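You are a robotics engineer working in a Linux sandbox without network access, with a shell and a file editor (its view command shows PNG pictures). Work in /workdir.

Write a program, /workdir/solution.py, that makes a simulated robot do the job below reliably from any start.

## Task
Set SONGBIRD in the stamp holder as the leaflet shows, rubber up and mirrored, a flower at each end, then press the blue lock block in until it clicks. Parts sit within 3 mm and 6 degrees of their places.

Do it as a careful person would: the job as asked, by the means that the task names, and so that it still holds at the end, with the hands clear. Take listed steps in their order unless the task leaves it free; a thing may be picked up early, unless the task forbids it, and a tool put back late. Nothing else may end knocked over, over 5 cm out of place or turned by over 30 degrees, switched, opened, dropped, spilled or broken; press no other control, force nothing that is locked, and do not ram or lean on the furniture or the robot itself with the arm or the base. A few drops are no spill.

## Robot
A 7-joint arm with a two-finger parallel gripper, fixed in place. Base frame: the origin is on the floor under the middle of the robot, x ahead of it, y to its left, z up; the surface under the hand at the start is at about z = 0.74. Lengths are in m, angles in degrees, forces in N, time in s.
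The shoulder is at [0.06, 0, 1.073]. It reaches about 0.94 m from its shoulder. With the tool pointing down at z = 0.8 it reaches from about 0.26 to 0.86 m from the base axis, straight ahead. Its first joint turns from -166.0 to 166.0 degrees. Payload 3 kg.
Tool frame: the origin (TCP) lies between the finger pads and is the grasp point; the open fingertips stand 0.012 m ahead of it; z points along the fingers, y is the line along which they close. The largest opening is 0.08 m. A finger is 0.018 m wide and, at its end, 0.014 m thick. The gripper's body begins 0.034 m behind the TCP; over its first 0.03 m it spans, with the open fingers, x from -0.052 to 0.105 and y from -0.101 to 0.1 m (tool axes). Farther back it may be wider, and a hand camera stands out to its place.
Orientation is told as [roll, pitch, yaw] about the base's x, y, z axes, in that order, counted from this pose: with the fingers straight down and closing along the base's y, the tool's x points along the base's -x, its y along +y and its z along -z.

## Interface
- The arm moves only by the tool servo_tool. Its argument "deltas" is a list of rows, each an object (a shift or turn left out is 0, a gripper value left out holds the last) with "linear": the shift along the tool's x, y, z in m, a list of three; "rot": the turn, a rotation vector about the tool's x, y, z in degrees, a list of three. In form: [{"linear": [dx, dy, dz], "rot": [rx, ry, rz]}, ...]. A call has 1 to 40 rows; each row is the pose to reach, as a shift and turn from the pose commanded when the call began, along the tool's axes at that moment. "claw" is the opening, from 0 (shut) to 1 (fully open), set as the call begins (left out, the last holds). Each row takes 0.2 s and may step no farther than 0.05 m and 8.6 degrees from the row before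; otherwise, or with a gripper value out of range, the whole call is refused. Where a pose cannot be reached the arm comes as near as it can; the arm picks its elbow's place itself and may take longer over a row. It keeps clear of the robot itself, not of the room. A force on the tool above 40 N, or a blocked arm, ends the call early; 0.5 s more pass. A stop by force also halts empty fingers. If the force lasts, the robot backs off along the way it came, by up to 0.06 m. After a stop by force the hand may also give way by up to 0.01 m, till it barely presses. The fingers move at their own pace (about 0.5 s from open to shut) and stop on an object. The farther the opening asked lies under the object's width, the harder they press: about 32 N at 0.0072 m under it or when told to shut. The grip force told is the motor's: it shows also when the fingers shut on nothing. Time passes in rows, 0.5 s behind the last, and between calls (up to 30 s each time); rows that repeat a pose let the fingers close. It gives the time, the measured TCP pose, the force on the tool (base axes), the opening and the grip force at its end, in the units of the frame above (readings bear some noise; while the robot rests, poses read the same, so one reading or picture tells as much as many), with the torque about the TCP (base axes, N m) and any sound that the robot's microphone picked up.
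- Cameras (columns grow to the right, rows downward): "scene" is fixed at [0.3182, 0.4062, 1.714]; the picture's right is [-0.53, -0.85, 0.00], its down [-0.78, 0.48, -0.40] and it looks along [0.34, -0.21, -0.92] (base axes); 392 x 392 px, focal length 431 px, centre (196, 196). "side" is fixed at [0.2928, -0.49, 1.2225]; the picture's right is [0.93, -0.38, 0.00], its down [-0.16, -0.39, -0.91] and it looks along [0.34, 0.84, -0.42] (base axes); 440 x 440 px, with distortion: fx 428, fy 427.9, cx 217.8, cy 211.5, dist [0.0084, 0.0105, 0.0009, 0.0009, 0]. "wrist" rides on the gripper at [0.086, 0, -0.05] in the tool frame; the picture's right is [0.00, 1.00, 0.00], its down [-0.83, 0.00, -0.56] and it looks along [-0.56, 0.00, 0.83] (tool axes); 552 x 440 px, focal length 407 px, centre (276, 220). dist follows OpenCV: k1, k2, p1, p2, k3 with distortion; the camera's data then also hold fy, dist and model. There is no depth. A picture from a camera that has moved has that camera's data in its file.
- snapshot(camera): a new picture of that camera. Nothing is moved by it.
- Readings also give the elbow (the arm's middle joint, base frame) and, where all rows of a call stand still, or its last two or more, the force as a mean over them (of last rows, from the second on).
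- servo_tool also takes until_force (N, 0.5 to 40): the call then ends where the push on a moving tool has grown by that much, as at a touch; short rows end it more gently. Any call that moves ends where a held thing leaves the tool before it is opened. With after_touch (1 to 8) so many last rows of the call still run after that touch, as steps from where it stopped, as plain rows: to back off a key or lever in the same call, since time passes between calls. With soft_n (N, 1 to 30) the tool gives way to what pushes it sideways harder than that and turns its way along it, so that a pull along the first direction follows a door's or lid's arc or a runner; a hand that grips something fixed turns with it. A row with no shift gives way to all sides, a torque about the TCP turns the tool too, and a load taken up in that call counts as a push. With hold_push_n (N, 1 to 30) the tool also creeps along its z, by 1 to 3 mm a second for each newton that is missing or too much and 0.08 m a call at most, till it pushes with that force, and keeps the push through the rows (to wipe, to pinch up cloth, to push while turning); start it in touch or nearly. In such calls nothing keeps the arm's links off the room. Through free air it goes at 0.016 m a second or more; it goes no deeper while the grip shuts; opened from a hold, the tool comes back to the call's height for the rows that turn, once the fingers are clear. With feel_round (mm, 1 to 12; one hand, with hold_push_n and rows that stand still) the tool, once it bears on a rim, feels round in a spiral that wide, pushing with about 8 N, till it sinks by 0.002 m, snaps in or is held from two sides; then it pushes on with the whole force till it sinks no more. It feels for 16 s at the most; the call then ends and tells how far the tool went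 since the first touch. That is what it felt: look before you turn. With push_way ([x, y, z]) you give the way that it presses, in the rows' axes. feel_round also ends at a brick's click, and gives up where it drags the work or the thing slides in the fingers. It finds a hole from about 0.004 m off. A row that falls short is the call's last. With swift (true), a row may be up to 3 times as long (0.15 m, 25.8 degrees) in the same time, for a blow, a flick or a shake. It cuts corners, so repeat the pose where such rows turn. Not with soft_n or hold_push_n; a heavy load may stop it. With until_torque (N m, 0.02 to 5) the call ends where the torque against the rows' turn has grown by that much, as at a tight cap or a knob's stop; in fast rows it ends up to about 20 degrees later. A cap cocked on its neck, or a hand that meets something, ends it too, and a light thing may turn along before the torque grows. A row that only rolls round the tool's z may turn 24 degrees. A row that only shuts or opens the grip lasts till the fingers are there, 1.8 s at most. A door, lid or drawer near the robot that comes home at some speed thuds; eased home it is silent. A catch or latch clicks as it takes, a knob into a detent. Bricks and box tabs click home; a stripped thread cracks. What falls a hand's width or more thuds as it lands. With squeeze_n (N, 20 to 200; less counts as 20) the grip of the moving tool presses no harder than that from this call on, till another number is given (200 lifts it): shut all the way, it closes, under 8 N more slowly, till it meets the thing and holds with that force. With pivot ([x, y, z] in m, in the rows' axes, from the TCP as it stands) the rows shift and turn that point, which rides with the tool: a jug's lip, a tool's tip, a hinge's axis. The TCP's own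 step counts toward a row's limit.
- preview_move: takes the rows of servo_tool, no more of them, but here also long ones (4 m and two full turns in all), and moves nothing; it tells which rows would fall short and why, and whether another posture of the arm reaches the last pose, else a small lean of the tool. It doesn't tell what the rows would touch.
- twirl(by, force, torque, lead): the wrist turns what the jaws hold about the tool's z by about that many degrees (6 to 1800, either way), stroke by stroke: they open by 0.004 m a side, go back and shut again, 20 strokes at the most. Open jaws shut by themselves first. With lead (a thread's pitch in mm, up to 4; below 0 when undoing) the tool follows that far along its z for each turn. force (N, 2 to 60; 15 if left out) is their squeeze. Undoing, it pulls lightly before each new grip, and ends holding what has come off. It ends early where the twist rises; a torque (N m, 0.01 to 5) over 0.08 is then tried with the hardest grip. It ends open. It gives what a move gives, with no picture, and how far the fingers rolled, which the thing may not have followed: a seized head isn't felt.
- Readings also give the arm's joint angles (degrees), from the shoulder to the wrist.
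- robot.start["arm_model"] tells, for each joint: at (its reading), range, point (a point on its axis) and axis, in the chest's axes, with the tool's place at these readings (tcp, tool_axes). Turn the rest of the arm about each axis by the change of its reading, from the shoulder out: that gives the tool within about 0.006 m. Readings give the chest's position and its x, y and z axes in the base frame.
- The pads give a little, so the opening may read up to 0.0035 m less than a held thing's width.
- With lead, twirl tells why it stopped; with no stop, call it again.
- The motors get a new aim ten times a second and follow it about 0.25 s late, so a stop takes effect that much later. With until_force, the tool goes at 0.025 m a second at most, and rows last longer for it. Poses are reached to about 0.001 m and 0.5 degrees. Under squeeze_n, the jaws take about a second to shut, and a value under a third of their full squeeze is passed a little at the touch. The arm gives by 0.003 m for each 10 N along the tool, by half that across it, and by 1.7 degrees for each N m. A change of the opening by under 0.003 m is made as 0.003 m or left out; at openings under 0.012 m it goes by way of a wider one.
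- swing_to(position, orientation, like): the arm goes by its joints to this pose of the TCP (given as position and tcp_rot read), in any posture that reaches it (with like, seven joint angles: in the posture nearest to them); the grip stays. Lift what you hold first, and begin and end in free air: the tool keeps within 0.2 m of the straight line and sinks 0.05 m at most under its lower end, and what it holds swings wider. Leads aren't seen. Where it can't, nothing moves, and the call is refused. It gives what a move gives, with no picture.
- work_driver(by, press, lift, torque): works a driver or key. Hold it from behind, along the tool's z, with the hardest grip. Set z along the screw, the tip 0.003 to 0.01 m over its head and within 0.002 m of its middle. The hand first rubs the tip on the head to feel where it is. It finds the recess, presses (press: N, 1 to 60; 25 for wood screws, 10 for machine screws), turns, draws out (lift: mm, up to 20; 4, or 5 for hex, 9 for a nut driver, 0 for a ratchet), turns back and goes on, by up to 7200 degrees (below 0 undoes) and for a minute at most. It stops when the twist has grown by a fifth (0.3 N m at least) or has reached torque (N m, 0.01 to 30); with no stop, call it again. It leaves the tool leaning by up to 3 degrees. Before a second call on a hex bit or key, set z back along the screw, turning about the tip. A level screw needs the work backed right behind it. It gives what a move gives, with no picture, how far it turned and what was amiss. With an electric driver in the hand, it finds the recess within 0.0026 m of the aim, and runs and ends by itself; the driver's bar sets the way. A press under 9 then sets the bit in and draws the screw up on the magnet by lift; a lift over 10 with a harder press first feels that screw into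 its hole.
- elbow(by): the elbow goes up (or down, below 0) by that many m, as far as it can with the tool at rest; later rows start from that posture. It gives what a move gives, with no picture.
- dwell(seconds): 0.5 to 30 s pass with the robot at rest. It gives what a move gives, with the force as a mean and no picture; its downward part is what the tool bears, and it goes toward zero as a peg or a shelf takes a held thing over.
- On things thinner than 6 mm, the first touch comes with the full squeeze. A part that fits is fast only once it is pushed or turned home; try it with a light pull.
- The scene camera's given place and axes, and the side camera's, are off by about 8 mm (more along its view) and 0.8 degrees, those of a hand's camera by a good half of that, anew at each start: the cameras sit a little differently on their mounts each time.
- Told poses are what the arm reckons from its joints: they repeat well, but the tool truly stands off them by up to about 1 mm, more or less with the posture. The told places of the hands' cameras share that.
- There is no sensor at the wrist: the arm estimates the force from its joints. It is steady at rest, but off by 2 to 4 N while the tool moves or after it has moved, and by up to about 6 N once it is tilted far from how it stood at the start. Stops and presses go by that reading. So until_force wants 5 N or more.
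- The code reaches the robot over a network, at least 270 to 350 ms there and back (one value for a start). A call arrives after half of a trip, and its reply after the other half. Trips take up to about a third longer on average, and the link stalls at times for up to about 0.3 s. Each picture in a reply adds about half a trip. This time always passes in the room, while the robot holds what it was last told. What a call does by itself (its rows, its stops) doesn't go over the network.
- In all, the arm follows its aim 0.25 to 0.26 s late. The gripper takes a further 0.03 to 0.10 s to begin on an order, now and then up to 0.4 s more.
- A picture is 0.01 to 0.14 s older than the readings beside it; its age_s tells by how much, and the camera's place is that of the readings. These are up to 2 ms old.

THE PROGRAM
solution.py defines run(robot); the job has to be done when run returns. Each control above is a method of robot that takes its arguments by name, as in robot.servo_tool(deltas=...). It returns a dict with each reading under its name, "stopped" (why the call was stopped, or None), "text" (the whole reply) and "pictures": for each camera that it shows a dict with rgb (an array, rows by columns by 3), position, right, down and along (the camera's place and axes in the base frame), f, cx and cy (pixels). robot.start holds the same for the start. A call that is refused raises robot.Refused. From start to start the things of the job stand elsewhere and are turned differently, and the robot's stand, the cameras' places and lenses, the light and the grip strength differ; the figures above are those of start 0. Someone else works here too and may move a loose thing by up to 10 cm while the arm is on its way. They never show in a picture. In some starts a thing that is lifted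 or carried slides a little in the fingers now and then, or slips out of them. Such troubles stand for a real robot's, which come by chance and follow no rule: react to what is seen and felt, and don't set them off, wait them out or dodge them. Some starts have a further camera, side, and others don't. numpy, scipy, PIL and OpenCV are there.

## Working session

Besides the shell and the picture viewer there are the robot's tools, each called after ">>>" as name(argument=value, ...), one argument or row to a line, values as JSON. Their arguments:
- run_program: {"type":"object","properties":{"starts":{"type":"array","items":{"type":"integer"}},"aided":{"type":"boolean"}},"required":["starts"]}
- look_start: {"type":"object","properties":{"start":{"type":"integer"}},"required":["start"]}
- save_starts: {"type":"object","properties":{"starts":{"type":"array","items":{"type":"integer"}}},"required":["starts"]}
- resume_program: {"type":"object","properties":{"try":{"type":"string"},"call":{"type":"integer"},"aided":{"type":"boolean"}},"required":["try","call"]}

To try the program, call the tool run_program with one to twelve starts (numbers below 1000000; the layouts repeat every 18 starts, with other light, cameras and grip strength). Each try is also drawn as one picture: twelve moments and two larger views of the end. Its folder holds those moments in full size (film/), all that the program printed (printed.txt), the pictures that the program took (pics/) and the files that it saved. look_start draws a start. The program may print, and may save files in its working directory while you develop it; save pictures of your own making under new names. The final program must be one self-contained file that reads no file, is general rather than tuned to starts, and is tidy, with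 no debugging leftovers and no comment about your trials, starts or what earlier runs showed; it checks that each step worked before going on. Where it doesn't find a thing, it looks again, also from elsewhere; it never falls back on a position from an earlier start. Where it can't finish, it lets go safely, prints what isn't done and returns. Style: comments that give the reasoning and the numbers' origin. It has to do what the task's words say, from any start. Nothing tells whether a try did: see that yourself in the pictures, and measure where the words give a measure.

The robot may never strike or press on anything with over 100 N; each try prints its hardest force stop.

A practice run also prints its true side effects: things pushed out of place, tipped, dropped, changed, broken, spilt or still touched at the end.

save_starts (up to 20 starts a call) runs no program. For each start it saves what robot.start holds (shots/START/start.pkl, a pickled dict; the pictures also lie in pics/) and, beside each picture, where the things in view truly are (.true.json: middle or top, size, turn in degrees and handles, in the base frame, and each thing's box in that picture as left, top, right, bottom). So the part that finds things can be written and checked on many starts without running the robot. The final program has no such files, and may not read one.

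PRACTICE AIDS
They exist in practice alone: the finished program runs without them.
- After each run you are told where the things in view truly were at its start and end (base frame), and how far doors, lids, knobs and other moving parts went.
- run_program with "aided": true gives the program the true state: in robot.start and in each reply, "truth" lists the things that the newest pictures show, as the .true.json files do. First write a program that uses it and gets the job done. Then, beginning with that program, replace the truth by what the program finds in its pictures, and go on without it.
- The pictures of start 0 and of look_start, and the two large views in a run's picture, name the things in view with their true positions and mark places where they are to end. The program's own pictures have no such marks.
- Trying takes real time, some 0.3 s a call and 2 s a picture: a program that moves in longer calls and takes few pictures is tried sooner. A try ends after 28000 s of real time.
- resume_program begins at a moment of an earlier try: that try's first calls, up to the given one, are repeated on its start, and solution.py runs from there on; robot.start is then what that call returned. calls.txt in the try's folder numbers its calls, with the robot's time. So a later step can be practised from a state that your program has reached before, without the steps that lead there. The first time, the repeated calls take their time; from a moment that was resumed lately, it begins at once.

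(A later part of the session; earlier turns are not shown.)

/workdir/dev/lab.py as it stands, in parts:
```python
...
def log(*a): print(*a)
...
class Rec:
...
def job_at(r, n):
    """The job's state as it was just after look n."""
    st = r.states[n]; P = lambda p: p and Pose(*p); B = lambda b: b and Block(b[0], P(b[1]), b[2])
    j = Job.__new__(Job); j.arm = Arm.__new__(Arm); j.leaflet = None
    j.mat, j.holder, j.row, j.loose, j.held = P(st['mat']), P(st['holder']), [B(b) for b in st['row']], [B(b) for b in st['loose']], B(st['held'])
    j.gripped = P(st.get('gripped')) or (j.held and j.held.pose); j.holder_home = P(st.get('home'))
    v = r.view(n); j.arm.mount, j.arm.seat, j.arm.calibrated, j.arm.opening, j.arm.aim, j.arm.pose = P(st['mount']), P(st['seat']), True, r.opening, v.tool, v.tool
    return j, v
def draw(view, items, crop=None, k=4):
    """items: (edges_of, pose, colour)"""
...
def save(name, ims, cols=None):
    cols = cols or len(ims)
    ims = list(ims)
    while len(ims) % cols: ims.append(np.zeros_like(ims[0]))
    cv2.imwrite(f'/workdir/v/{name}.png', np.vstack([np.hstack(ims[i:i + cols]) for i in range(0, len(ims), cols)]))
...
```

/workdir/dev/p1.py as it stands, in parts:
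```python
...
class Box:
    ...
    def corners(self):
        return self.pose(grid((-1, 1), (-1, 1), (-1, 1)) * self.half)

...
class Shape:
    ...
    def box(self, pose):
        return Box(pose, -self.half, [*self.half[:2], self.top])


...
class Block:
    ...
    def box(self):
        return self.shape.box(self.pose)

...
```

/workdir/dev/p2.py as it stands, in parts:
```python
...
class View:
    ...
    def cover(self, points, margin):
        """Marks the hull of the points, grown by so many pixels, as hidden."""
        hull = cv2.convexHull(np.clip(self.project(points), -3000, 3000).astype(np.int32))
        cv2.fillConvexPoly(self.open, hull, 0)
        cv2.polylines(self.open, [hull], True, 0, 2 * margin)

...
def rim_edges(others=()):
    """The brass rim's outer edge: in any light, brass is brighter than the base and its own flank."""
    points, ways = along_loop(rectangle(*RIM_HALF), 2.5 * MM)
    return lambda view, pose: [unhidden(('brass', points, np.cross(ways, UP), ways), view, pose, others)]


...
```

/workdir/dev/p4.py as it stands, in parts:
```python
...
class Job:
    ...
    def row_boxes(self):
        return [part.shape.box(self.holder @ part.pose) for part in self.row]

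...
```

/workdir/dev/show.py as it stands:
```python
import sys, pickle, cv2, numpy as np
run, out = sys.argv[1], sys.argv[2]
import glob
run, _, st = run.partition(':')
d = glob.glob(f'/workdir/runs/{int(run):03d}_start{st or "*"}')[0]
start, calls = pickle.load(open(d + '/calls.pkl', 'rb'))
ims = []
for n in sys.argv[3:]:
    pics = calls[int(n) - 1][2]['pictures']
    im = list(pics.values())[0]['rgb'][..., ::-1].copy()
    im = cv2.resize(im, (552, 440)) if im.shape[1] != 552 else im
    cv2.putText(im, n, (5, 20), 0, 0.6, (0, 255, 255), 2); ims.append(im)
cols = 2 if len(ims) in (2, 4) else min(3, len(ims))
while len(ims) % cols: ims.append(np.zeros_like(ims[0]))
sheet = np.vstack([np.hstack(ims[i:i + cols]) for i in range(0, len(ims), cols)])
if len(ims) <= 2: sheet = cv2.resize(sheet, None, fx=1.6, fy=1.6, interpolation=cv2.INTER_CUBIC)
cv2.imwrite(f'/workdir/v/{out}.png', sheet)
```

```bash
cd /workdir/dev; grep -n "=====\|TROUBLE\|^offset\|^held\|  row\|ROW BAD\|^holder\|shift\|firm\|searched" ../runs/018_start25/log.txt | cut -c1-140 | awk -F: '$1>60 && $1<560' | sed -n 1,175p
```

```text
61:holder [ 0.49 -0.12 -0.88 -0.22 -1.    0.11] [1. 1.] [546.5 237.2 775.7 y11.4 t0.9]
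63:firmness 20.70371914516486 [ 30.51 111.71]
64:===== flower
74:   searched 1.62 1.74 [ 0.06  0.09 -0.2  -0.04 -0.03  0.07]
75:held 1.74 [0. 0. 0. 0. 0. 0.] [1.8 0.1 12.8 y179.9 t179.9]
78:   searched 1.63 1.72 [ 0.   -0.12 -0.03 -0.04 -0.05  0.06]
79:held 1.72 [0. 0. 0. 0. 0. 0.] [1.8 -0.0 12.7 y179.9 t179.8]
80:holder [-0.42 -0.01  0.72 -0.    0.    0.01] [1.] [546.1 237.1 776.4 y11.4 t0.9]
81:offset [ 1.17 -0.48 36.35]
84:held 1.64 [ 0.09  0.12 -0.14 -0.01 -0.04 -0.03] [1.9 0.1 12.6 y179.9 t179.8]
85:holder [-0.19  0.37  0.    0.    0.   -0.  ] [1.] [545.8 237.4 776.4 y11.4 t0.9]
86:offset [ 2.23 -0.62 29.98]
91:held 1.62 [ 0.1   0.05 -0.22 -0.    0.   -0.04] [1.9 0.0 12.5 y179.9 t179.8]
92:holder [-0.14 -0.36  0.29  0.    0.   -0.06] [1.] [545.8 237.0 776.7 y11.4 t0.9]
93:offset [1.85 0.02 0.65]
101:holder [ 0.91  0.15 -0.28 -0.07 -0.02  0.05] [1. 1.] [546.6 237.4 776.5 y11.4 t0.9]
102:  row flower [ 0.02 -0.01  0.43 -0.01  0.04 -0.05] [1. 1.] 0.86
104:firmness 20.825430300264706 [ 30.63 111.83]
105:===== D
115:held 1.63 [ 0.18 -0.1  -0.6  -0.05  0.01  0.11] [-0.9 -0.1 12.0 y0.4 t179.9]
118:held 1.77 [ 0.16 -0.04 -0.55  0.03 -0.07  0.1 ] [-0.9 -0.0 12.1 y0.4 t179.9]
119:holder [-0.87 -0.08 -0.74  0.    0.    0.02] [0.99] [545.8 237.1 775.7 y11.4 t0.9]
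120:offset [130.8   -0.37  36.19]
123:held 1.8 [ 0.12 -0.12 -0.54  0.01 -0.05 -0.06] [-1.0 -0.1 12.1 y0.2 t179.9]
124:holder [ 0.    0.09  0.16  0.    0.01 -0.01] [1.] [545.8 237.2 775.9 y11.4 t0.9]
125:offset [ 1.99  0.04 29.77]
130:held 1.43 [-0.09 -0.08 -0.52 -0.01  0.    0.05] [-1.2 -0.1 12.1 y0.3 t179.9]
131:holder [ 0.   -0.    0.1   0.    0.01 -0.02] [1.] [545.8 237.2 776.0 y11.4 t0.9]
132:offset [ 1.88 -0.11  0.92]
142:holder [ 0.16 -0.27  0.37 -0.11 -0.   -0.01] [1. 1.] [546.0 237.0 776.3 y11.4 t0.9]
143:  row flower [ 0.45 -0.13  0.3   0.    0.04 -0.03] [1. 1.] 0.93
144:  row D [ 0.25  0.34  0.21 -0.03  0.05 -0.1 ] [1. 1.] 0.88
146:firmness 20.181535212550923 [ 29.98 111.19]
147:===== R
159:held 1.8 [ 0.31  0.06 -0.86  0.01  0.04 -0.15] [0.8 0.1 13.0 y179.9 t179.8]
162:held 1.73 [ 0.36  0.02 -0.91  0.01  0.04 -0.12] [0.8 0.0 12.9 y179.9 t179.8]
163:holder [-0.25  0.26  0.09 -0.    0.    0.02] [1.] [545.7 237.2 776.4 y11.4 t0.9]
164:offset [-6.32 -0.55 37.81]
167:held 1.75 [ 0.39 -0.02 -0.97  0.01  0.04 -0.12] [0.9 -0.0 12.9 y179.9 t179.8]
168:holder [ 0.06  0.04  0.09  0.    0.   -0.  ] [1.] [545.7 237.2 776.5 y11.4 t0.9]
169:offset [ 2.36  0.43 30.35]
174:held 1.57 [ 0.17  0.02 -0.63 -0.03 -0.03  0.07] [0.6 0.0 13.2 y-179.9 t179.8]
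175:holder [ 0.07 -0.17 -0.09  0.   -0.   -0.09] [1.] [545.8 237.1 776.4 y11.3 t0.9]
176:offset [2.5  0.03 0.56]
184:holder [ 0.55  0.09 -0.41  0.08 -0.08  0.08] [1. 1.] [546.4 237.3 776.0 y11.4 t1.0]
185:  row flower [-0.03 -0.08  0.61  0.01  0.06  0.07] [1. 1.] 0.87
186:  row D [-0.24  0.37  0.51  0.01  0.11  0.08] [0.99 1.  ] 0.87
187:  row R [ 0.52  0.34  0.61  0.    0.05 -0.16] [1. 1.] 0.84
189:firmness 20.55915143038853 [ 30.36 111.57]
190:===== I
203:held 1.86 [ 0.04  0.02 -0.81  0.    0.03 -0.2 ] [4.1 0.0 10.4 y-90.0 t159.9]
206:held 1.84 [ 0.05  0.01 -0.82  0.    0.02 -0.15] [4.1 0.0 10.4 y-90.0 t159.9]
214:firmness 20.55915143038853 [ 30.36 111.57]
215:===== I
225:held 1.69 [ 0.19 -0.   -0.38 -0.03  0.04  0.04] [-4.6 -0.0 12.7 y-0.1 t179.9]
229:held 1.7 [ 0.17 -0.02 -0.35 -0.    0.01  0.07] [-4.6 -0.0 12.7 y-0.1 t179.9]
230:holder [-0.55  0.05 -0.21 -0.    0.    0.01] [0.99] [545.8 237.2 775.8 y11.4 t1.0]
231:offset [99.48 -0.05 35.78]
234:held 1.51 [ 0.17  0.02 -0.35  0.01  0.04 -0.01] [-4.6 0.0 12.7 y-0.2 t179.9]
235:holder [-0.   -0.02  0.03 -0.    0.01  0.01] [1.] [545.8 237.2 775.8 y11.4 t1.0]
236:offset [ 2.68 -0.19 29.61]
241:held 1.38 [-0.01  0.05 -0.21 -0.01  0.01  0.02] [-4.8 0.1 12.8 y-0.2 t179.9]
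242:holder [ 0.   -0.01  0.09  0.    0.01 -0.05] [1.] [545.8 237.2 775.9 y11.4 t1.0]
243:offset [ 2.47 -0.05  0.27]
253:holder [ 0.03 -0.    0.69  0.09  0.04  0.02] [1. 1.] [545.8 237.2 776.6 y11.4 t0.9]
254:  row flower [ 0.67 -0.06  0.28 -0.    0.07  0.03] [1. 1.] 0.88
255:  row D [0.32 0.4  0.29 0.03 0.16 0.22] [0.99 0.94] 0.89
256:  row R [ 1.12  0.39  0.54 -0.01  0.08 -0.21] [1. 1.] 0.85
257:  row I [ 0.94 -0.35  0.41  0.02  0.01  0.01] [1. 1.] 0.77
259:firmness 20.03846545486984 [ 29.84 111.05]
260:===== B
272:held 1.66 [-0.16 -0.09 -0.85 -0.08 -0.14  0.04] [-0.7 -0.1 12.0 y-0.0 t179.8]
276:held 1.79 [-0.02 -0.07 -1.08  0.01 -0.11 -0.02] [-0.6 -0.1 11.7 y-0.1 t179.7]
277:holder [ 0.2  -0.04 -0.77 -0.    0.    0.01] [1.] [546.0 237.2 775.8 y11.4 t0.9]
278:offset [84.4  -0.06 36.56]
281:held 1.75 [-0.09 -0.09 -0.98 -0.01 -0.11 -0.07] [-0.7 -0.1 11.8 y-0.1 t179.7]
282:holder [-0.    0.   -0.17 -0.    0.01  0.01] [1.] [546.1 237.2 775.7 y11.4 t0.9]
283:offset [ 3.19  0.03 29.61]
288:held 1.55 [ 0.01 -0.07 -0.94 -0.05 -0.04  0.13] [-0.6 -0.1 11.9 y0.1 t179.7]
289:holder [ 0.    0.01  0.27  0.    0.01 -0.01] [1.] [546.0 237.2 775.9 y11.4 t0.9]
290:offset [ 2.95 -0.15  0.6 ]
299:holder [ 0.06 -0.17  0.   -0.13 -0.06  0.  ] [1. 1.] [546.1 237.0 775.9 y11.4 t1.0]
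300:  row flower [ 0.34 -0.05  0.34 -0.01  0.07  0.03] [1. 1.] 0.9
301:  row D [0.16 0.36 0.57 0.04 0.18 0.19] [1. 1.] 0.89
302:  row R [ 0.79  0.36  0.51 -0.01  0.08 -0.04] [1. 1.] 0.87
303:  row I [ 0.68 -0.35  0.5   0.01  0.02 -0.05] [1. 1.] 0.78
304:  row B [ 1.12  0.39  0.47 -0.02 -0.   -0.06] [1.   0.96] 0.87
306:firmness 20.34440406591284 [ 30.15 111.35]
307:===== G
317:held 1.58 [ 0.28 -0.04 -0.31 -0.11  0.    0.07] [-2.8 -0.0 11.7 y-89.8 t135.9]
322:held 1.58 [ 0.22 -0.03 -0.28 -0.09  0.    0.1 ] [-2.9 -0.0 11.7 y-89.8 t135.9]
330:firmness 20.34440406591284 [ 30.15 111.35]
331:===== G
341:held 1.77 [ 0.3   0.02 -0.72  0.05  0.03 -0.07] [0.8 0.0 12.6 y-179.9 t179.8]
344:   searched 1.69 1.78 [ 0.19  0.01 -0.47  0.   -0.06 -0.02]
345:held 1.78 [0. 0. 0. 0. 0. 0.] [0.7 0.0 12.9 y-179.8 t179.8]
346:holder [-0.16  0.11  0.58 -0.    0.    0.  ] [1.] [546.0 237.1 776.5 y11.4 t1.0]
347:offset [-52.94   0.04  37.51]
350:held 1.71 [ 0.23  0.02 -0.4   0.01  0.04 -0.02] [0.9 0.0 12.4 y-179.9 t179.8]
351:holder [-4.36  0.21 -0.4   0.    0.02 -0.01] [1.] [541.6 236.5 776.0 y11.4 t1.0]
352:offset [ 7.64  0.3  30.65]
356:   searched 1.64 1.78 [ 0.03 -0.01 -0.12 -0.   -0.05 -0.03]
357:held 1.78 [0. 0. 0. 0. 0. 0.] [0.7 0.0 12.7 y-179.9 t179.8]
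358:holder [-0.   -0.26  0.06 -0.    0.   -0.  ] [1.] [541.7 236.2 776.1 y11.4 t1.0]
359:offset [ 4.19 -0.21 23.81]
362:   searched 1.7 1.8 [ 0.05 -0.   -0.06  0.01 -0.03  0.02]
363:held 1.8 [0. 0. 0. 0. 0. 0.] [0.8 -0.0 12.7 y-179.8 t179.8]
364:holder [-0.3  -0.03  0.13  0.    0.   -0.  ] [1.] [541.4 236.1 776.2 y11.4 t1.0]
365:offset [ 2.54  0.33 30.21]
369:   searched 1.7 1.81 [ 0.11 -0.02 -0.1   0.    0.01  0.03]
370:held 1.81 [0. 0. 0. 0. 0. 0.] [0.9 -0.0 12.6 y-179.8 t179.8]
371:holder [-0.    0.14  0.01  0.    0.    0.  ] [1.] [541.4 236.3 776.2 y11.4 t1.0]
372:offset [ 2.64  0.56 26.29]
375:   searched 1.69 1.8 [-0.02 -0.02  0.02  0.   -0.02 -0.01]
376:held 1.8 [0. 0. 0. 0. 0. 0.] [0.9 -0.0 12.6 y-179.8 t179.8]
377:holder [ 0.04 -0.   -0.13  0.   -0.   -0.01] [1.] [541.4 236.3 776.1 y11.4 t1.0]
378:offset [ 2.32 -0.45 30.22]
382:   searched 1.57 1.8 [-0.04  0.01 -0.01 -0.01 -0.02  0.1 ]
383:held 1.8 [0. 0. 0. 0. 0. 0.] [0.8 -0.0 12.6 y-179.7 t179.8]
384:holder [-0.    0.31  0.17  0.   -0.    0.01] [1.] [541.4 236.6 776.3 y11.4 t1.0]
385:offset [ 3.82 -0.52 23.71]
387:TROUBLE G did not go in
391:held 1.74 [ 0.16  0.04 -0.16  0.04  0.02 -0.06] [1.0 0.0 12.4 y-179.8 t179.8]
403:holder [ 4.95 -0.17 -0.74 -0.07 -0.04 -0.  ] [1. 1.] [546.3 237.4 775.6 y11.4 t1.0]
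404:  row flower [ 0.01 -0.13  0.71 -0.01  0.1   0.09] [1. 1.] 0.87
405:  row D [-0.18  0.31  0.62  0.05  0.22  0.2 ] [1. 1.] 0.86
406:  row R [ 0.03  0.28  0.49 -0.03  0.13 -0.02] [1. 1.] 0.86
407:  row I [-0.08 -0.34  0.69 -0.01  0.   -0.42] [1. 1.] 0.78
408:  row B [-0.29  0.25  0.49  0.01 -0.03 -0.03] [1. 1.] 0.87
410:firmness 20.461203498936957 [ 30.26 111.47]
411:===== G
421:held 1.79 [ 0.36 -0.03 -0.86 -0.04 -0.01  0.18] [0.9 -0.0 12.1 y-179.9 t179.8]
424:   searched 1.68 1.78 [ 0.15 -0.   -0.49 -0.01 -0.1  -0.  ]
425:held 1.78 [0. 0. 0. 0. 0. 0.] [0.7 -0.0 12.4 y179.9 t179.8]
426:holder [-0.67 -0.15  0.57  0.    0.    0.01] [1.] [545.6 237.1 776.2 y11.4 t1.0]
427:offset [-53.18  -0.46  37.22]
430:held 1.71 [ 0.28 -0.02 -0.5  -0.02  0.03  0.13] [1.0 -0.0 11.9 y180.0 t179.8]
431:holder [-4.26 -0.15  0.05 -0.    0.02 -0.02] [1.] [541.5 236.1 776.2 y11.4 t1.0]
432:offset [ 5.99  0.14 31.03]
436:   searched 1.71 1.83 [ 0.22 -0.02 -0.33 -0.01  0.02  0.12]
437:held 1.83 [0. 0. 0. 0. 0. 0.] [0.9 -0.0 12.1 y180.0 t179.8]
438:holder [-0.    0.14 -0.03  0.    0.    0.02] [1.] [541.4 236.2 776.1 y11.4 t1.0]
439:offset [ 2.35 -0.16 26.12]
442:   searched 1.7 1.83 [ 0.04 -0.01 -0.06 -0.01 -0.02  0.1 ]
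443:held 1.83 [0. 0. 0. 0. 0. 0.] [1.0 -0.0 12.1 y-179.9 t179.7]
444:holder [ 0.13  0.1  -0.03  0.   -0.   -0.02] [1.] [541.6 236.4 776.1 y11.4 t1.0]
445:offset [ 1.74 -0.27 30.35]
449:held 1.73 [ 0.21  0.   -0.2  -0.    0.03  0.02] [1.2 -0.0 11.9 y-179.9 t179.8]
450:holder [-0.    0.04  0.04  0.    0.    0.02] [1.] [541.5 236.4 776.1 y11.4 t1.0]
451:offset [ 2.28 -0.04 26.23]
454:   searched 1.67 1.79 [-0.   -0.02  0.02  0.   -0.04  0.06]
455:held 1.79 [0. 0. 0. 0. 0. 0.] [1.0 -0.1 12.1 y-179.8 t179.7]
456:holder [-0.39 -0.09  0.27  0.    0.   -0.03] [1.] [541.2 236.2 776.4 y11.4 t1.0]
457:offset [ 1.85 -0.33 30.56]
461:   searched 1.58 1.76 [ 0.01  0.   -0.02 -0.03 -0.05  0.08]
462:held 1.76 [0. 0. 0. 0. 0. 0.] [1.0 -0.0 12.1 y-179.8 t179.7]
463:holder [-0.    0.1  -0.37  0.    0.    0.02] [1.] [541.2 236.3 776.0 y11.4 t1.0]
464:offset [ 2.74 -0.   24.42]
466:TROUBLE G did not go in
470:held 1.77 [ 0.17  0.   -0.17 -0.   -0.01 -0.  ] [1.2 -0.0 11.9 y-179.8 t179.7]
482:holder [5.44 0.16 0.39 0.21 0.05 0.03] [1. 1.] [546.5 237.6 776.5 y11.4 t0.9]
483:  row flower [-0.17  0.02  0.36 -0.02  0.12  0.09] [1. 1.] 0.86
484:  row D [-0.49  0.37  0.33  0.03  0.21  0.03] [1.   0.97] 0.86
485:  row R [-0.66  0.35  0.01 -0.01  0.13 -0.2 ] [1.   0.99] 0.83
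486:  row I [-0.77 -0.23  0.5  -0.   -0.01 -0.32] [1. 1.] 0.77
487:  row B [ 5.88  0.25  0.34 -0.03  0.01 -0.34] [1. 1.] 0.84
488:ROW BAD from 4
497:held 1.67 [ 0.27 -0.   -0.57  0.01  0.    0.03] [0.1 -0.0 11.3 y179.9 t178.6]
500:held 1.8 [ 0.2   0.   -0.45  0.02  0.01  0.05] [0.0 0.0 11.4 y179.9 t178.6]
502:TROUBLE B slipped out of the fingers
```

```bash
cd /workdir/dev; sed -n 343,351p ../runs/018_start25/log.txt | cut -c1-150; cat > t20.py <<'EOF'
exec(open('lab.py').read())
r = Rec(18, 25)
ims = []
ns = [int(l.split('#')[1]) for l in r.log[342:351] if 'look #' in l]
for n in ns:
    j, v = job_at(r, n)
    v.cover(j.held.shape.box(v.tool @ j.held.pose).corners(), 5)
    ims.append(draw(v, [(rim_edges(j.row_boxes()), j.holder, (0, 0, 255))], k=2))
save('a', ims)
EOF
python3 t20.py
```

```text
   look #200
   searched 1.69 1.78 [ 0.19  0.01 -0.47  0.   -0.06 -0.02]
held 1.78 [0. 0. 0. 0. 0. 0.] [0.7 0.0 12.9 y-179.8 t179.8]
holder [-0.16  0.11  0.58 -0.    0.    0.  ] [1.] [546.0 237.1 776.5 y11.4 t1.0]
offset [-52.94   0.04  37.51]
   move [543.2 236.8 821.3 y-168.4 t178.9]  err [ 0.49  0.59 -0.22  0.13  0.23  0.05] t 346.6 F [-2.0, 0.7, -0.3] w 0.0251 J [ 17  23   9 130  -9  27 
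   look #202
held 1.71 [ 0.23  0.02 -0.4   0.01  0.04 -0.02] [0.9 0.0 12.4 y-179.9 t179.8]
holder [-4.36  0.21 -0.4   0.    0.02 -0.01] [1.] [541.6 236.5 776.0 y11.4 t1.0]
```

View /workdir/v/a.png

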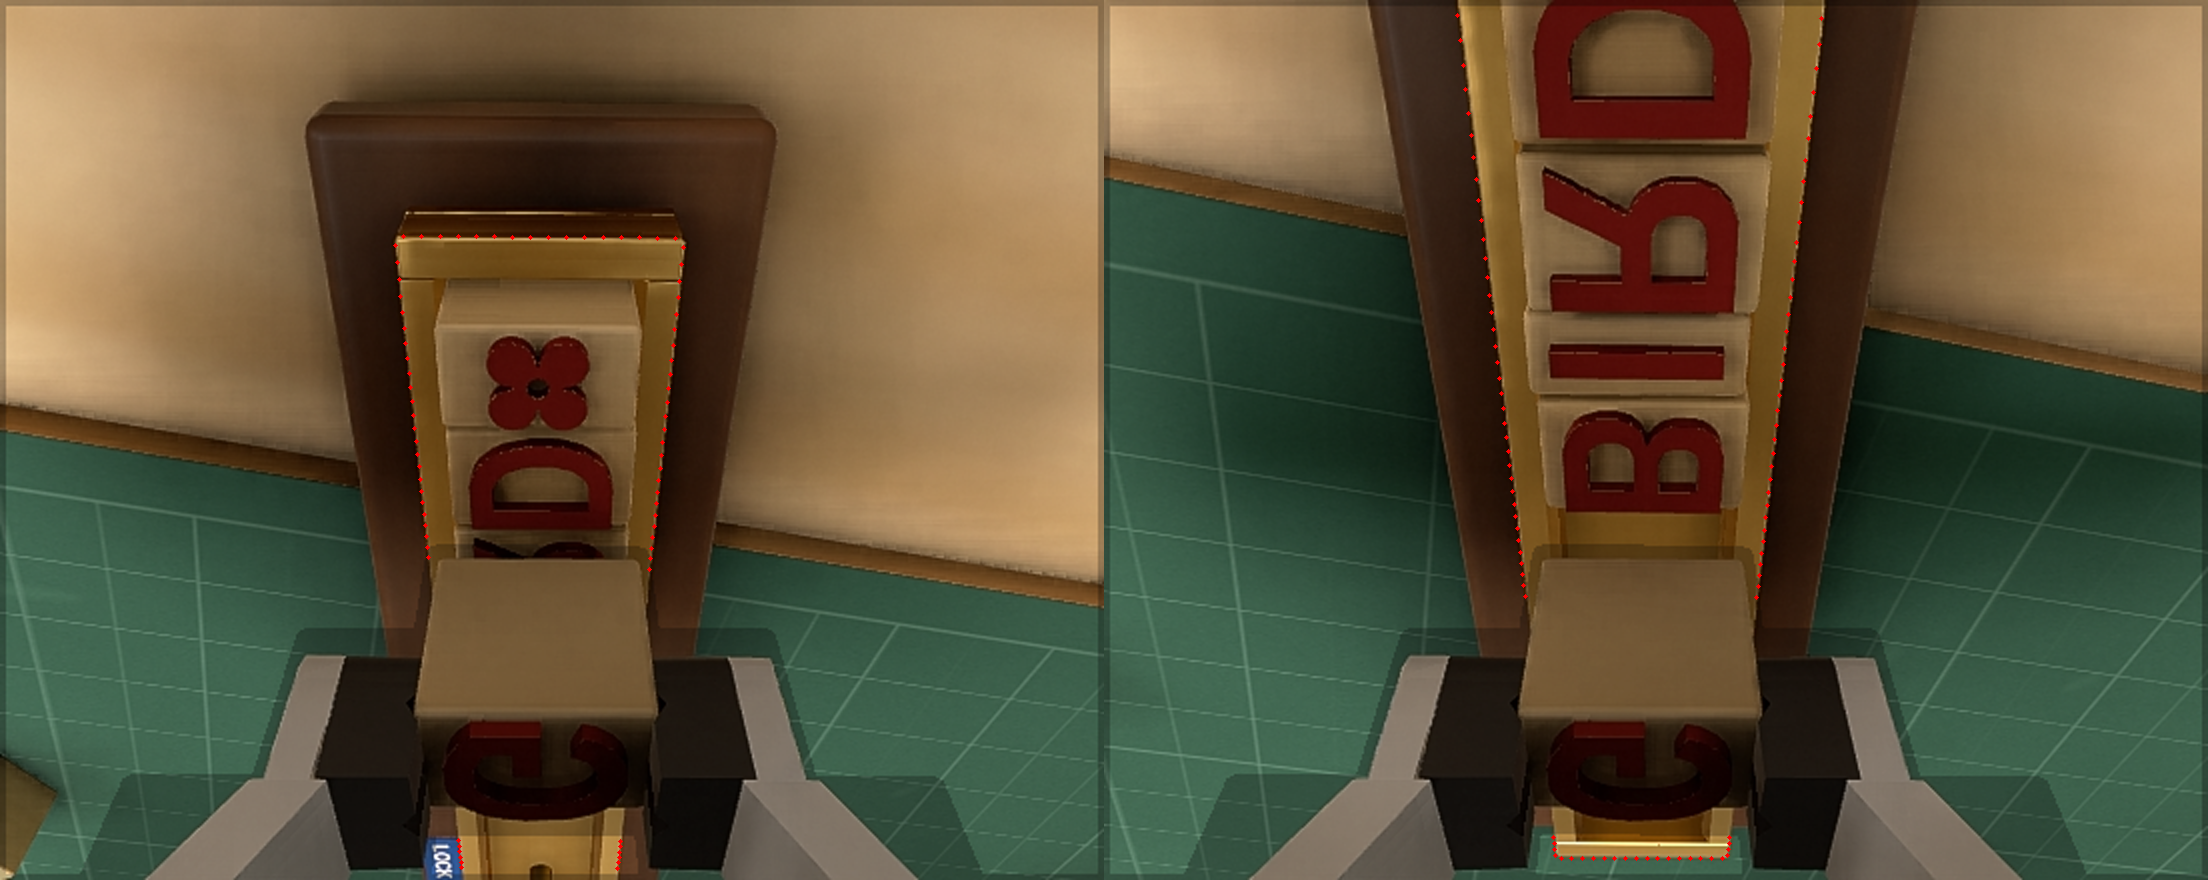

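```bash
cd /workdir/dev; grep -n "TROUBLE the fingers met" -B42 ../runs/018_start13/log.txt | cut -c1-190 | grep -v "  row"; python3 show.py 18:13 a 107 109 121 125 2>&1 | tail -1
```

```text
184-   move [288.7 554.8 771.9 y53.8 t136.0] {'until_force': 8} err [ 0.34  0.19 28.99 -0.57  0.24  0.01] t 188.1 F [-1.6, 0.5, -0.2] w 0.0253 J [ 104   46  -35  133   -5  -32 -142]  {'out o
185-   move [289.0 555.0 800.9 y53.9 t136.6] {'claw': 0.41624999999999995} err [0. 0. 0. 0. 0. 0.] t 189.6 F [-1.6, 0.5, -0.1] w 0.0335 J [ 104   46  -35  133   -5  -32 -142]  
186-   move [289.0 555.0 817.5 y53.9 t136.6]  err [-0.9  -0.3  -0.12  0.    0.    0.1 ] t 190.8 F [-0.6, -0.4, -1.3] w 0.0335 J [ 105   43  -36  134   -5  -31 -143]  
187-firmness 55.47897488528261 [56.78 67.59]
188-===== I
189-   elbow [ 100   42  -30  134    1  -31 -152] [-0.33 -0.31 -0.08  0.    0.   -0.03]
190-   elbow [  92   39  -20  134   12  -32 -165] [0.2 0.5 0.4 0.  0.  0. ]
191-   move [288.2 553.7 829.5 y-126.2 t180.0] {'claw': 0.42500000000000004} err [-0.23  0.06 -0.84  0.16 -0.12 -0.3 ] t 200.1 F [-1.2, -0.2, -0.2] w 0.0335 J [116  45 -51 113  49  46 -16]  
192-   look #109
193-scan I?(-10.1,-13.8,-1.0,-169) A(0.8,0.2,0.0,0)
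194-TROUBLE I is not where it was
195-   move [288.2 553.8 829.3 y-126.3 t179.9]  err [-0.26  0.04 -0.29  0.11 -0.08 -0.11] t 201.9 F [-0.3, 0.2, 0.1] w 0.0335 J [116  45 -51 113  49  46 -17]  
196-   elbow [ 85  31 -17 116  15  35   4] [ 0.02  0.13 -0.3   0.02 -0.14 -0.08]
197-   move [432.4 418.1 979.5 y-126.3 t150.0]  err [ 0.21 -0.35 -0.08  0.1   0.14  0.22] t 206.4 F [-0.6, -0.3, -0.6] w 0.0335 J [ 68  28 -23  94   6  90 -11]  
198-   look #113
199-   elbow [ 68  28 -23  94   6  90 -11] [ 0.05 -0.05 -0.06  0.07  0.1   0.15]
200-   elbow [ 68  28 -23  94   6  90 -11] [0. 0. 0. 0. 0. 0.]
201-   move [493.2 538.1 978.5 y-96.2 t150.0]  err [ 0.06 -0.67  0.27  0.29 -0.12 -0.21] t 211.4 F [-1.2, -1.1, 1.2] w 0.0335 J [ 63  56 -17  45  -2 105 -33]  
202-   look #117
203-holder [-0.2   0.1   0.31  0.57 -0.03 -0.01] [1. 1.] [446.0 432.9 777.5 y-37.5 t0.2]
207-scan O?(0.1,-0.8,0.0,-179) B(-0.2,-0.5,0.0,0) N?(-0.1,-0.4,0.0,-179) A(0.8,0.2,0.0,0)
208-firmness 55.560602160884294 [56.86 67.64]
209-===== I
210-   move [314.2 498.0 860.4 y-36.3 t160.0]  err [ 1.25  0.06  0.12 -0.18 -0.24 -0.29] t 215.8 F [0.7, 0.5, -0.1] w 0.0335 J [  54   21    6  125   31   36 -110]  
211-   look #119
212-scan flower(-0.1,0.7,0.0,-180)
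213-   move [227.8 564.4 860.4 y143.6 t160.0]  err [ 0.03  0.45 -0.48 -0.19 -0.11 -0.04] t 223.0 F [-0.2, -1.1, 0.4] w 0.0335 J [119  37 -44 112   9  49 109]  
214-   look #121
215-scan lock(7.8,-2.7,0.9,-102)
216-   elbow [106  32 -31 112  -3  48 117] [ 0.22  0.21 -0.14 -0.06 -0.13  0.01]
217-   elbow [106  32 -31 112  -3  48 117] [ 0.    0.   -0.1  -0.02  0.14 -0.03]
218-   move [217.0 538.3 860.4 y173.6 t160.0]  err [-0.26 -0.23  0.22  0.31  0.27  0.11] t 228.4 F [-0.4, 0.5, -0.2] w 0.0335 J [109  24 -32 127 -14  32  98]  
219-   look #125
220-scan A(0.8,0.2,0.0,0) N?(-0.1,-0.4,0.0,-179) S(0.9,-1.5,0.0,0)
221-   elbow [ 95  22 -18 126 -24  34 105] [ 0.62 -0.16  0.05  0.1  -0.    0.04]
222-   move [270.9 531.2 829.7 y143.6 t180.0] {'claw': np.float64(0.23750000000000004)} err [-0.24 -0.47  0.28  0.14  0.02  0.08] t 233.2 F [-0.4, -0.6, 0.5] w 0.0195 J [ 77  26  -8 123   7 
223-pick I [270.9 531.2 763.8 y143.6 t180.0] opening 0.019000000000000003
224-   move [270.9 531.2 789.7 y143.6 t180.0] {'claw': np.float64(0.23750000000000004)} err [ 0.06 -0.17  0.    0.14  0.02  0.08] t 234.7 F [-0.7, -1.5, -0.4] w 0.0195 J [ 76  32  -7 122   8
225-   move [270.9 531.2 763.8 y143.6 t180.0] {'until_force': 8} err [ 0.06  0.03  8.5   0.08 -0.06  0.08] t 236.9 F [0.2, -0.1, 1.8] w 0.0195 J [ 75  34  -6 121   8  26  99] stopped in row 
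226:TROUBLE the fingers met something beside I
IndexError: list index out of range
```

```bash
cd /workdir/dev; sed -n 168,186p ../runs/018_start13/log.txt | cut -c1-420; python3 show.py 18:13 a 109 119 121 125 2>&1 | tail -1
```

```text
   move [439.8 788.6 832.4 y54.2 t136.0] {'claw': np.float64(0.4250000000000001)} err [-0.34 -0.16 -0.52  0.05  0.23  0.1 ] t 172.2 F [-1.5, -1.6, 1.4] w 0.0333 J [  58   70    7   58  -47   12 -134]  
   look #94
scan I(0.6,-0.7,0.0,-0)
pick I [439.8 788.9 767.7 y53.7 t136.0] opening 0.034
   move [439.8 788.9 798.7 y53.7 t136.0] {'claw': np.float64(0.42500000000000004)} err [-0.22  0.04 -0.72  0.11 -0.17 -0.  ] t 174.2 F [-1.7, -0.7, 0.6] w 0.0333 J [  59   75    5   53  -48   12 -132]  
   move [439.8 788.9 767.7 y53.7 t136.0] {'until_force': 8} err [ 0.09 -0.07  0.2   0.19 -0.23 -0.  ] t 176.9 F [-2.4, -0.3, 1.0] w 0.0333 J [  59   81    6   47  -47   12 -133]  
   move [439.8 788.8 767.8 y53.8 t135.9] {'claw': 0.0} err [ 0.16 -0.15  0.24  0.13 -0.16 -0.  ] t 178.3 F [-2.4, -0.3, 0.9] w 0.0253 J [  59   81    6   47  -47   12 -133]  
   move [439.9 788.8 821.6 y53.8 t135.8]  err [ 0.21  0.1   0.55  0.09 -0.11 -0.  ] t 180.2 F [-1.5, 0.2, -1.2] w 0.0253 J [  60   71    4   56  -45   11 -133]  
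   look #99
held 1.81 [ 0.2   0.29  0.07 -0.01 -0.02 -0.16] [-2.5 0.3 7.2 y179.8 t135.7]
   move [288.7 554.8 821.5 y53.8 t136.0]  err [ 0.34 -0.11  0.31  0.04 -0.12  0.08] t 184.7 F [-0.6, -0.7, -1.3] w 0.0253 J [ 113   49  -48  134  -18  -33 -126]  
   look #101
held 1.8 [ 0.16  0.28  0.11 -0.   -0.01 -0.07] [-2.6 0.3 7.2 y179.9 t135.7]
scan flower(-0.1,0.7,0.0,-180) A(0.8,0.2,0.0,0)
put down I [290.8 557.2 760.9 y-126.2 t0.3] [288.7 554.8 767.9 y53.8 t136.0]
   move [288.7 554.8 797.9 y53.8 t136.0]  err [ 0.34  0.29  3.09 -0.57  0.24  0.01] t 187.1 F [-1.6, 0.5, -0.2] w 0.0253 J [ 104   46  -35  133   -5  -33 -142]  
   move [288.7 554.8 771.9 y53.8 t136.0] {'until_force': 8} err [ 0.34  0.19 28.99 -0.57  0.24  0.01] t 188.1 F [-1.6, 0.5, -0.2] w 0.0253 J [ 104   46  -35  133   -5  -32 -142]  {'out of reach, approached as far as the arm can': 'row 1 (row 1: joint 6 at its end (1 is at the shoulder); short by 0.005 m and 0.0 degrees)'}
   move [289.0 555.0 800.9 y53.9 t136.6] {'claw': 0.41624999999999995} err [0. 0. 0. 0. 0. 0.] t 189.6 F [-1.6, 0.5, -0.1] w 0.0335 J [ 104   46  -35  133   -5  -32 -142]  
   move [289.0 555.0 817.5 y53.9 t136.6]  err [-0.9  -0.3  -0.12  0.    0.    0.1 ] t 190.8 F [-0.6, -0.4, -1.3] w 0.0335 J [ 105   43  -36  134   -5  -31 -143]  
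```

View /workdir/v/a.png

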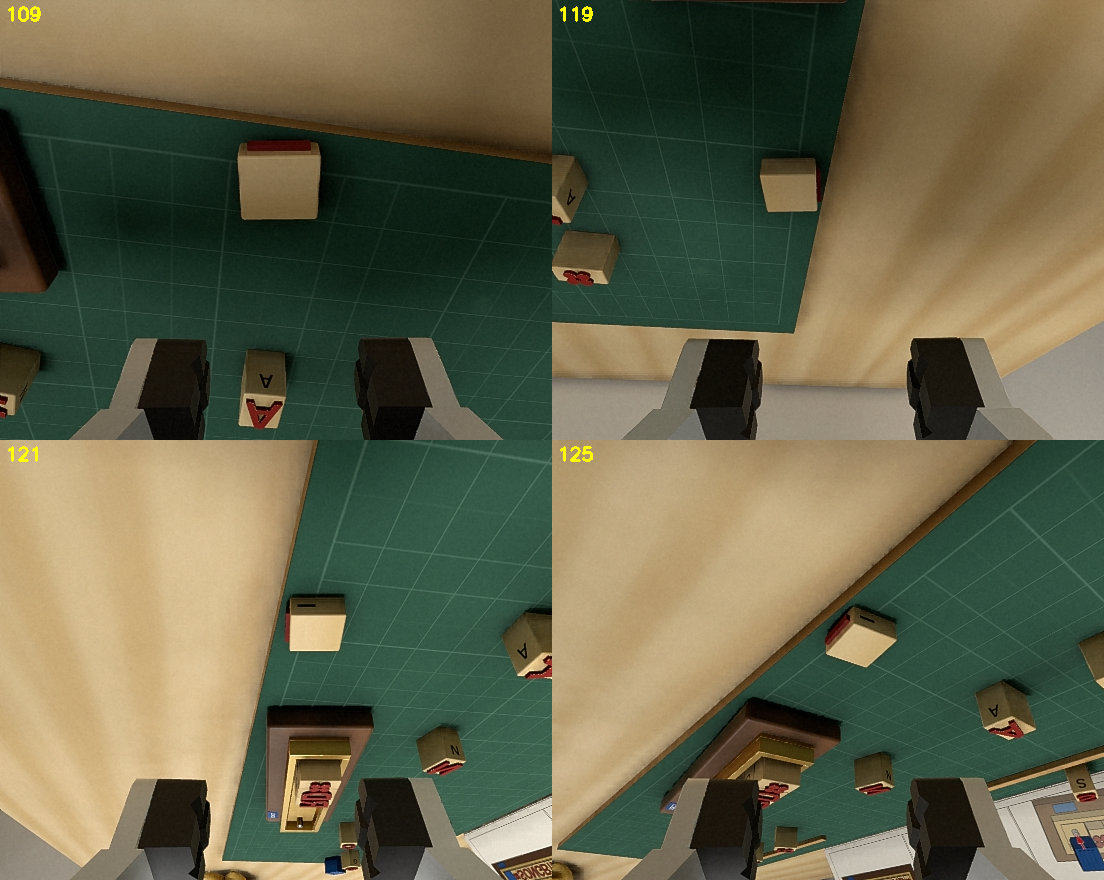

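```bash
cd /workdir/dev; python3 - <<'EOF'
import pickle, glob, json
st, calls = pickle.load(open('/workdir/runs/018_start24/calls.pkl','rb'))
for j in st['arm_model']['joints'] if 'joints' in st['arm_model'] else [st['arm_model']]: print(j)
print({k:v for k,v in st['arm_model'].items() if k!='joints'})
names=set()
for f in glob.glob('/workdir/shots/*/pics/*.true.json')[:60]:
    d=json.load(open(f)); d = d if isinstance(d,list) else d.get('things',d)
    for t in d: names.add(t['name'])
print(sorted(names))
EOF
awk '/J \[|elbow/{print NR": "$0}' ../runs/018_start24/log.txt | sed -E 's/err \[[^]]*\]//; s/F \[[^]]*\]//' | python3 -c "
import sys,re
L=sys.stdin.read().split('\n')
def j(l):
    m=re.findall(r'(?:J|elbow) \[([^\]]*)\]',l); return [int(x) for x in m[0].split()] if m else None
i=next(k for k,l in enumerate(L) if j(l) and abs(j(l)[2])>90)
print('\n'.join(l[:150] for l in L[i-8:i+8]))"
```

```text
{'at': [-29.23, -36.34, -2.08, 153.17, -1.36, 63.12, -30.27], 'range': [[-164.0, 164.0], [-99.0, 99.0], [-164.0, 164.0], [6.0, 174.0], [-164.0, 164.0], [-33.0, 179.0], [-209.0, 119.0]], 'point': [[0.06, 0.0, 0.0], [0.06, 0.0, 0.0], [-0.1034, 0.0914, 0.2546], [-0.0469, 0.0564, 0.3034], [0.2801, -0.1369, 0.2036], [0.2801, -0.1369, 0.2036], [0.3562, -0.1813, 0.0967]], 'axis': [[0.0, 0.0, 1.0], [0.4883, 0.8727, 0.0], [-0.5171, 0.2893, 0.8056], [0.5135, 0.8578, 0.0215], [0.7705, -0.4499, -0.4515], [0.5044, 0.8635, 0.0003], [0.0007, -0.0001, -1.0]], 'slides': [False, False, False, False, False, False, False], 'tcp': [0.3563, -0.1813, -0.0033], 'tool_axes': [[-1.0, 0.0004, -0.0007], [0.0004, 1.0, -0.0001], [0.0007, -0.0001, -1.0]]}
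{'at': [-29.23, -36.34, -2.08, 153.17, -1.36, 63.12, -30.27], 'range': [[-164.0, 164.0], [-99.0, 99.0], [-164.0, 164.0], [6.0, 174.0], [-164.0, 164.0], [-33.0, 179.0], [-209.0, 119.0]], 'point': [[0.06, 0.0, 0.0], [0.06, 0.0, 0.0], [-0.1034, 0.0914, 0.2546], [-0.0469, 0.0564, 0.3034], [0.2801, -0.1369, 0.2036], [0.2801, -0.1369, 0.2036], [0.3562, -0.1813, 0.0967]], 'axis': [[0.0, 0.0, 1.0], [0.4883, 0.8727, 0.0], [-0.5171, 0.2893, 0.8056], [0.5135, 0.8578, 0.0215], [0.7705, -0.4499, -0.4515], [0.5044, 0.8635, 0.0003], [0.0007, -0.0001, -1.0]], 'slides': [False, False, False, False, False, False, False], 'tcp': [0.3563, -0.1813, -0.0033], 'tool_axes': [[-1.0, 0.0004, -0.0007], [0.0004, 1.0, -0.0001], [0.0007, -0.0001, -1.0]]}
['blue lock block', 'brass stamp holder', 'flower block', 'letter a block', 'letter b block', 'letter d block', 'letter e block', 'letter g block', 'letter i block', 'letter n block', 'letter o block', 'letter r block', 'letter s block', 'letter t block', 'word stamp project board']
100:    move [507.1 192.9 821.0 y43.2 t179.7]   t 131.6  w 0.0251 J [  -8   20   28  139  -23   25 -184]  
105:    move [507.3 192.9 821.1 y43.2 t179.6]   t 133.5  w 0.0251 J [  -8   20   28  139  -23   25 -184]  
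106:    move [507.2 193.1 795.7 y43.2 t179.6] {'until_force': 8}  t 136.3  w 0.0251 J [  -6   24   25  138  -27   23 -181]  
107:    move [507.2 193.1 791.7 y43.2 t179.6] {'until_force': 8}  t 138.4  w 0.0251 J [  -6   25   25  137  -27   22 -180]  
112:    move [505.7 191.6 791.6 y43.1 t179.6]   t 140.7  w 0.0251 J [  -6   25   25  138  -27   22 -180]  
113:    move [505.6 191.6 791.7 y43.1 t179.6] {'claw': 0.41375000000000006}  t 142.1  w 0.0331 J [  -6   25   25  138  -27   22 -180]  
114:    move [505.5 191.6 813.5 y43.1 t179.6]   t 143.6  w 0.0331 J [  -8   22   28  139  -24   24 -183]  
115:    elbow [  14   19    8  140   -6   22 -196] [-0.22 -0.06 -0.38  0.14 -0.   -0.01]
116:    move [474.4 261.0 974.1 y43.1 t150.0]   t 148.9  w 0.0331 J [ -77   24   99  150  -63   12 -147]  
118:    elbow [ -98   11  125  155  -17    3 -181] [ 0.19  0.81  0.14 -0.17  0.04 -0.06]
119:    elbow [ -98   11  125  155  -17    3 -181] [0.1 0.2 0.1 0.  0.  0. ]
120:    move [561.3 171.7 973.1 y28.1 t150.0]   t 154.5  w 0.0331 J [ -80    8   96  149   -8    3 -186]  
127:    elbow [ -80    7   96  149   -8    3 -186] [ 0.17  0.04  0.49  0.06 -0.16  0.07]
128:    elbow [ -80    7   96  149   -8    3 -186] [0. 0. 0. 0. 0. 0.]
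129:    move [758.9 293.0 829.0 y-102.4 t180.0] {'claw': 0.42500000000000004}  t 162.9  w 0.0331 J [ 16  56  10  70 -10  56 -50]  
133:    move [759.4 292.7 798.0 y-103.0 t180.0] {'claw': 0.42500000000000004}  t 165.0  w 0.0331 J [ 16  59  10  68 -10  54 -50]  
```

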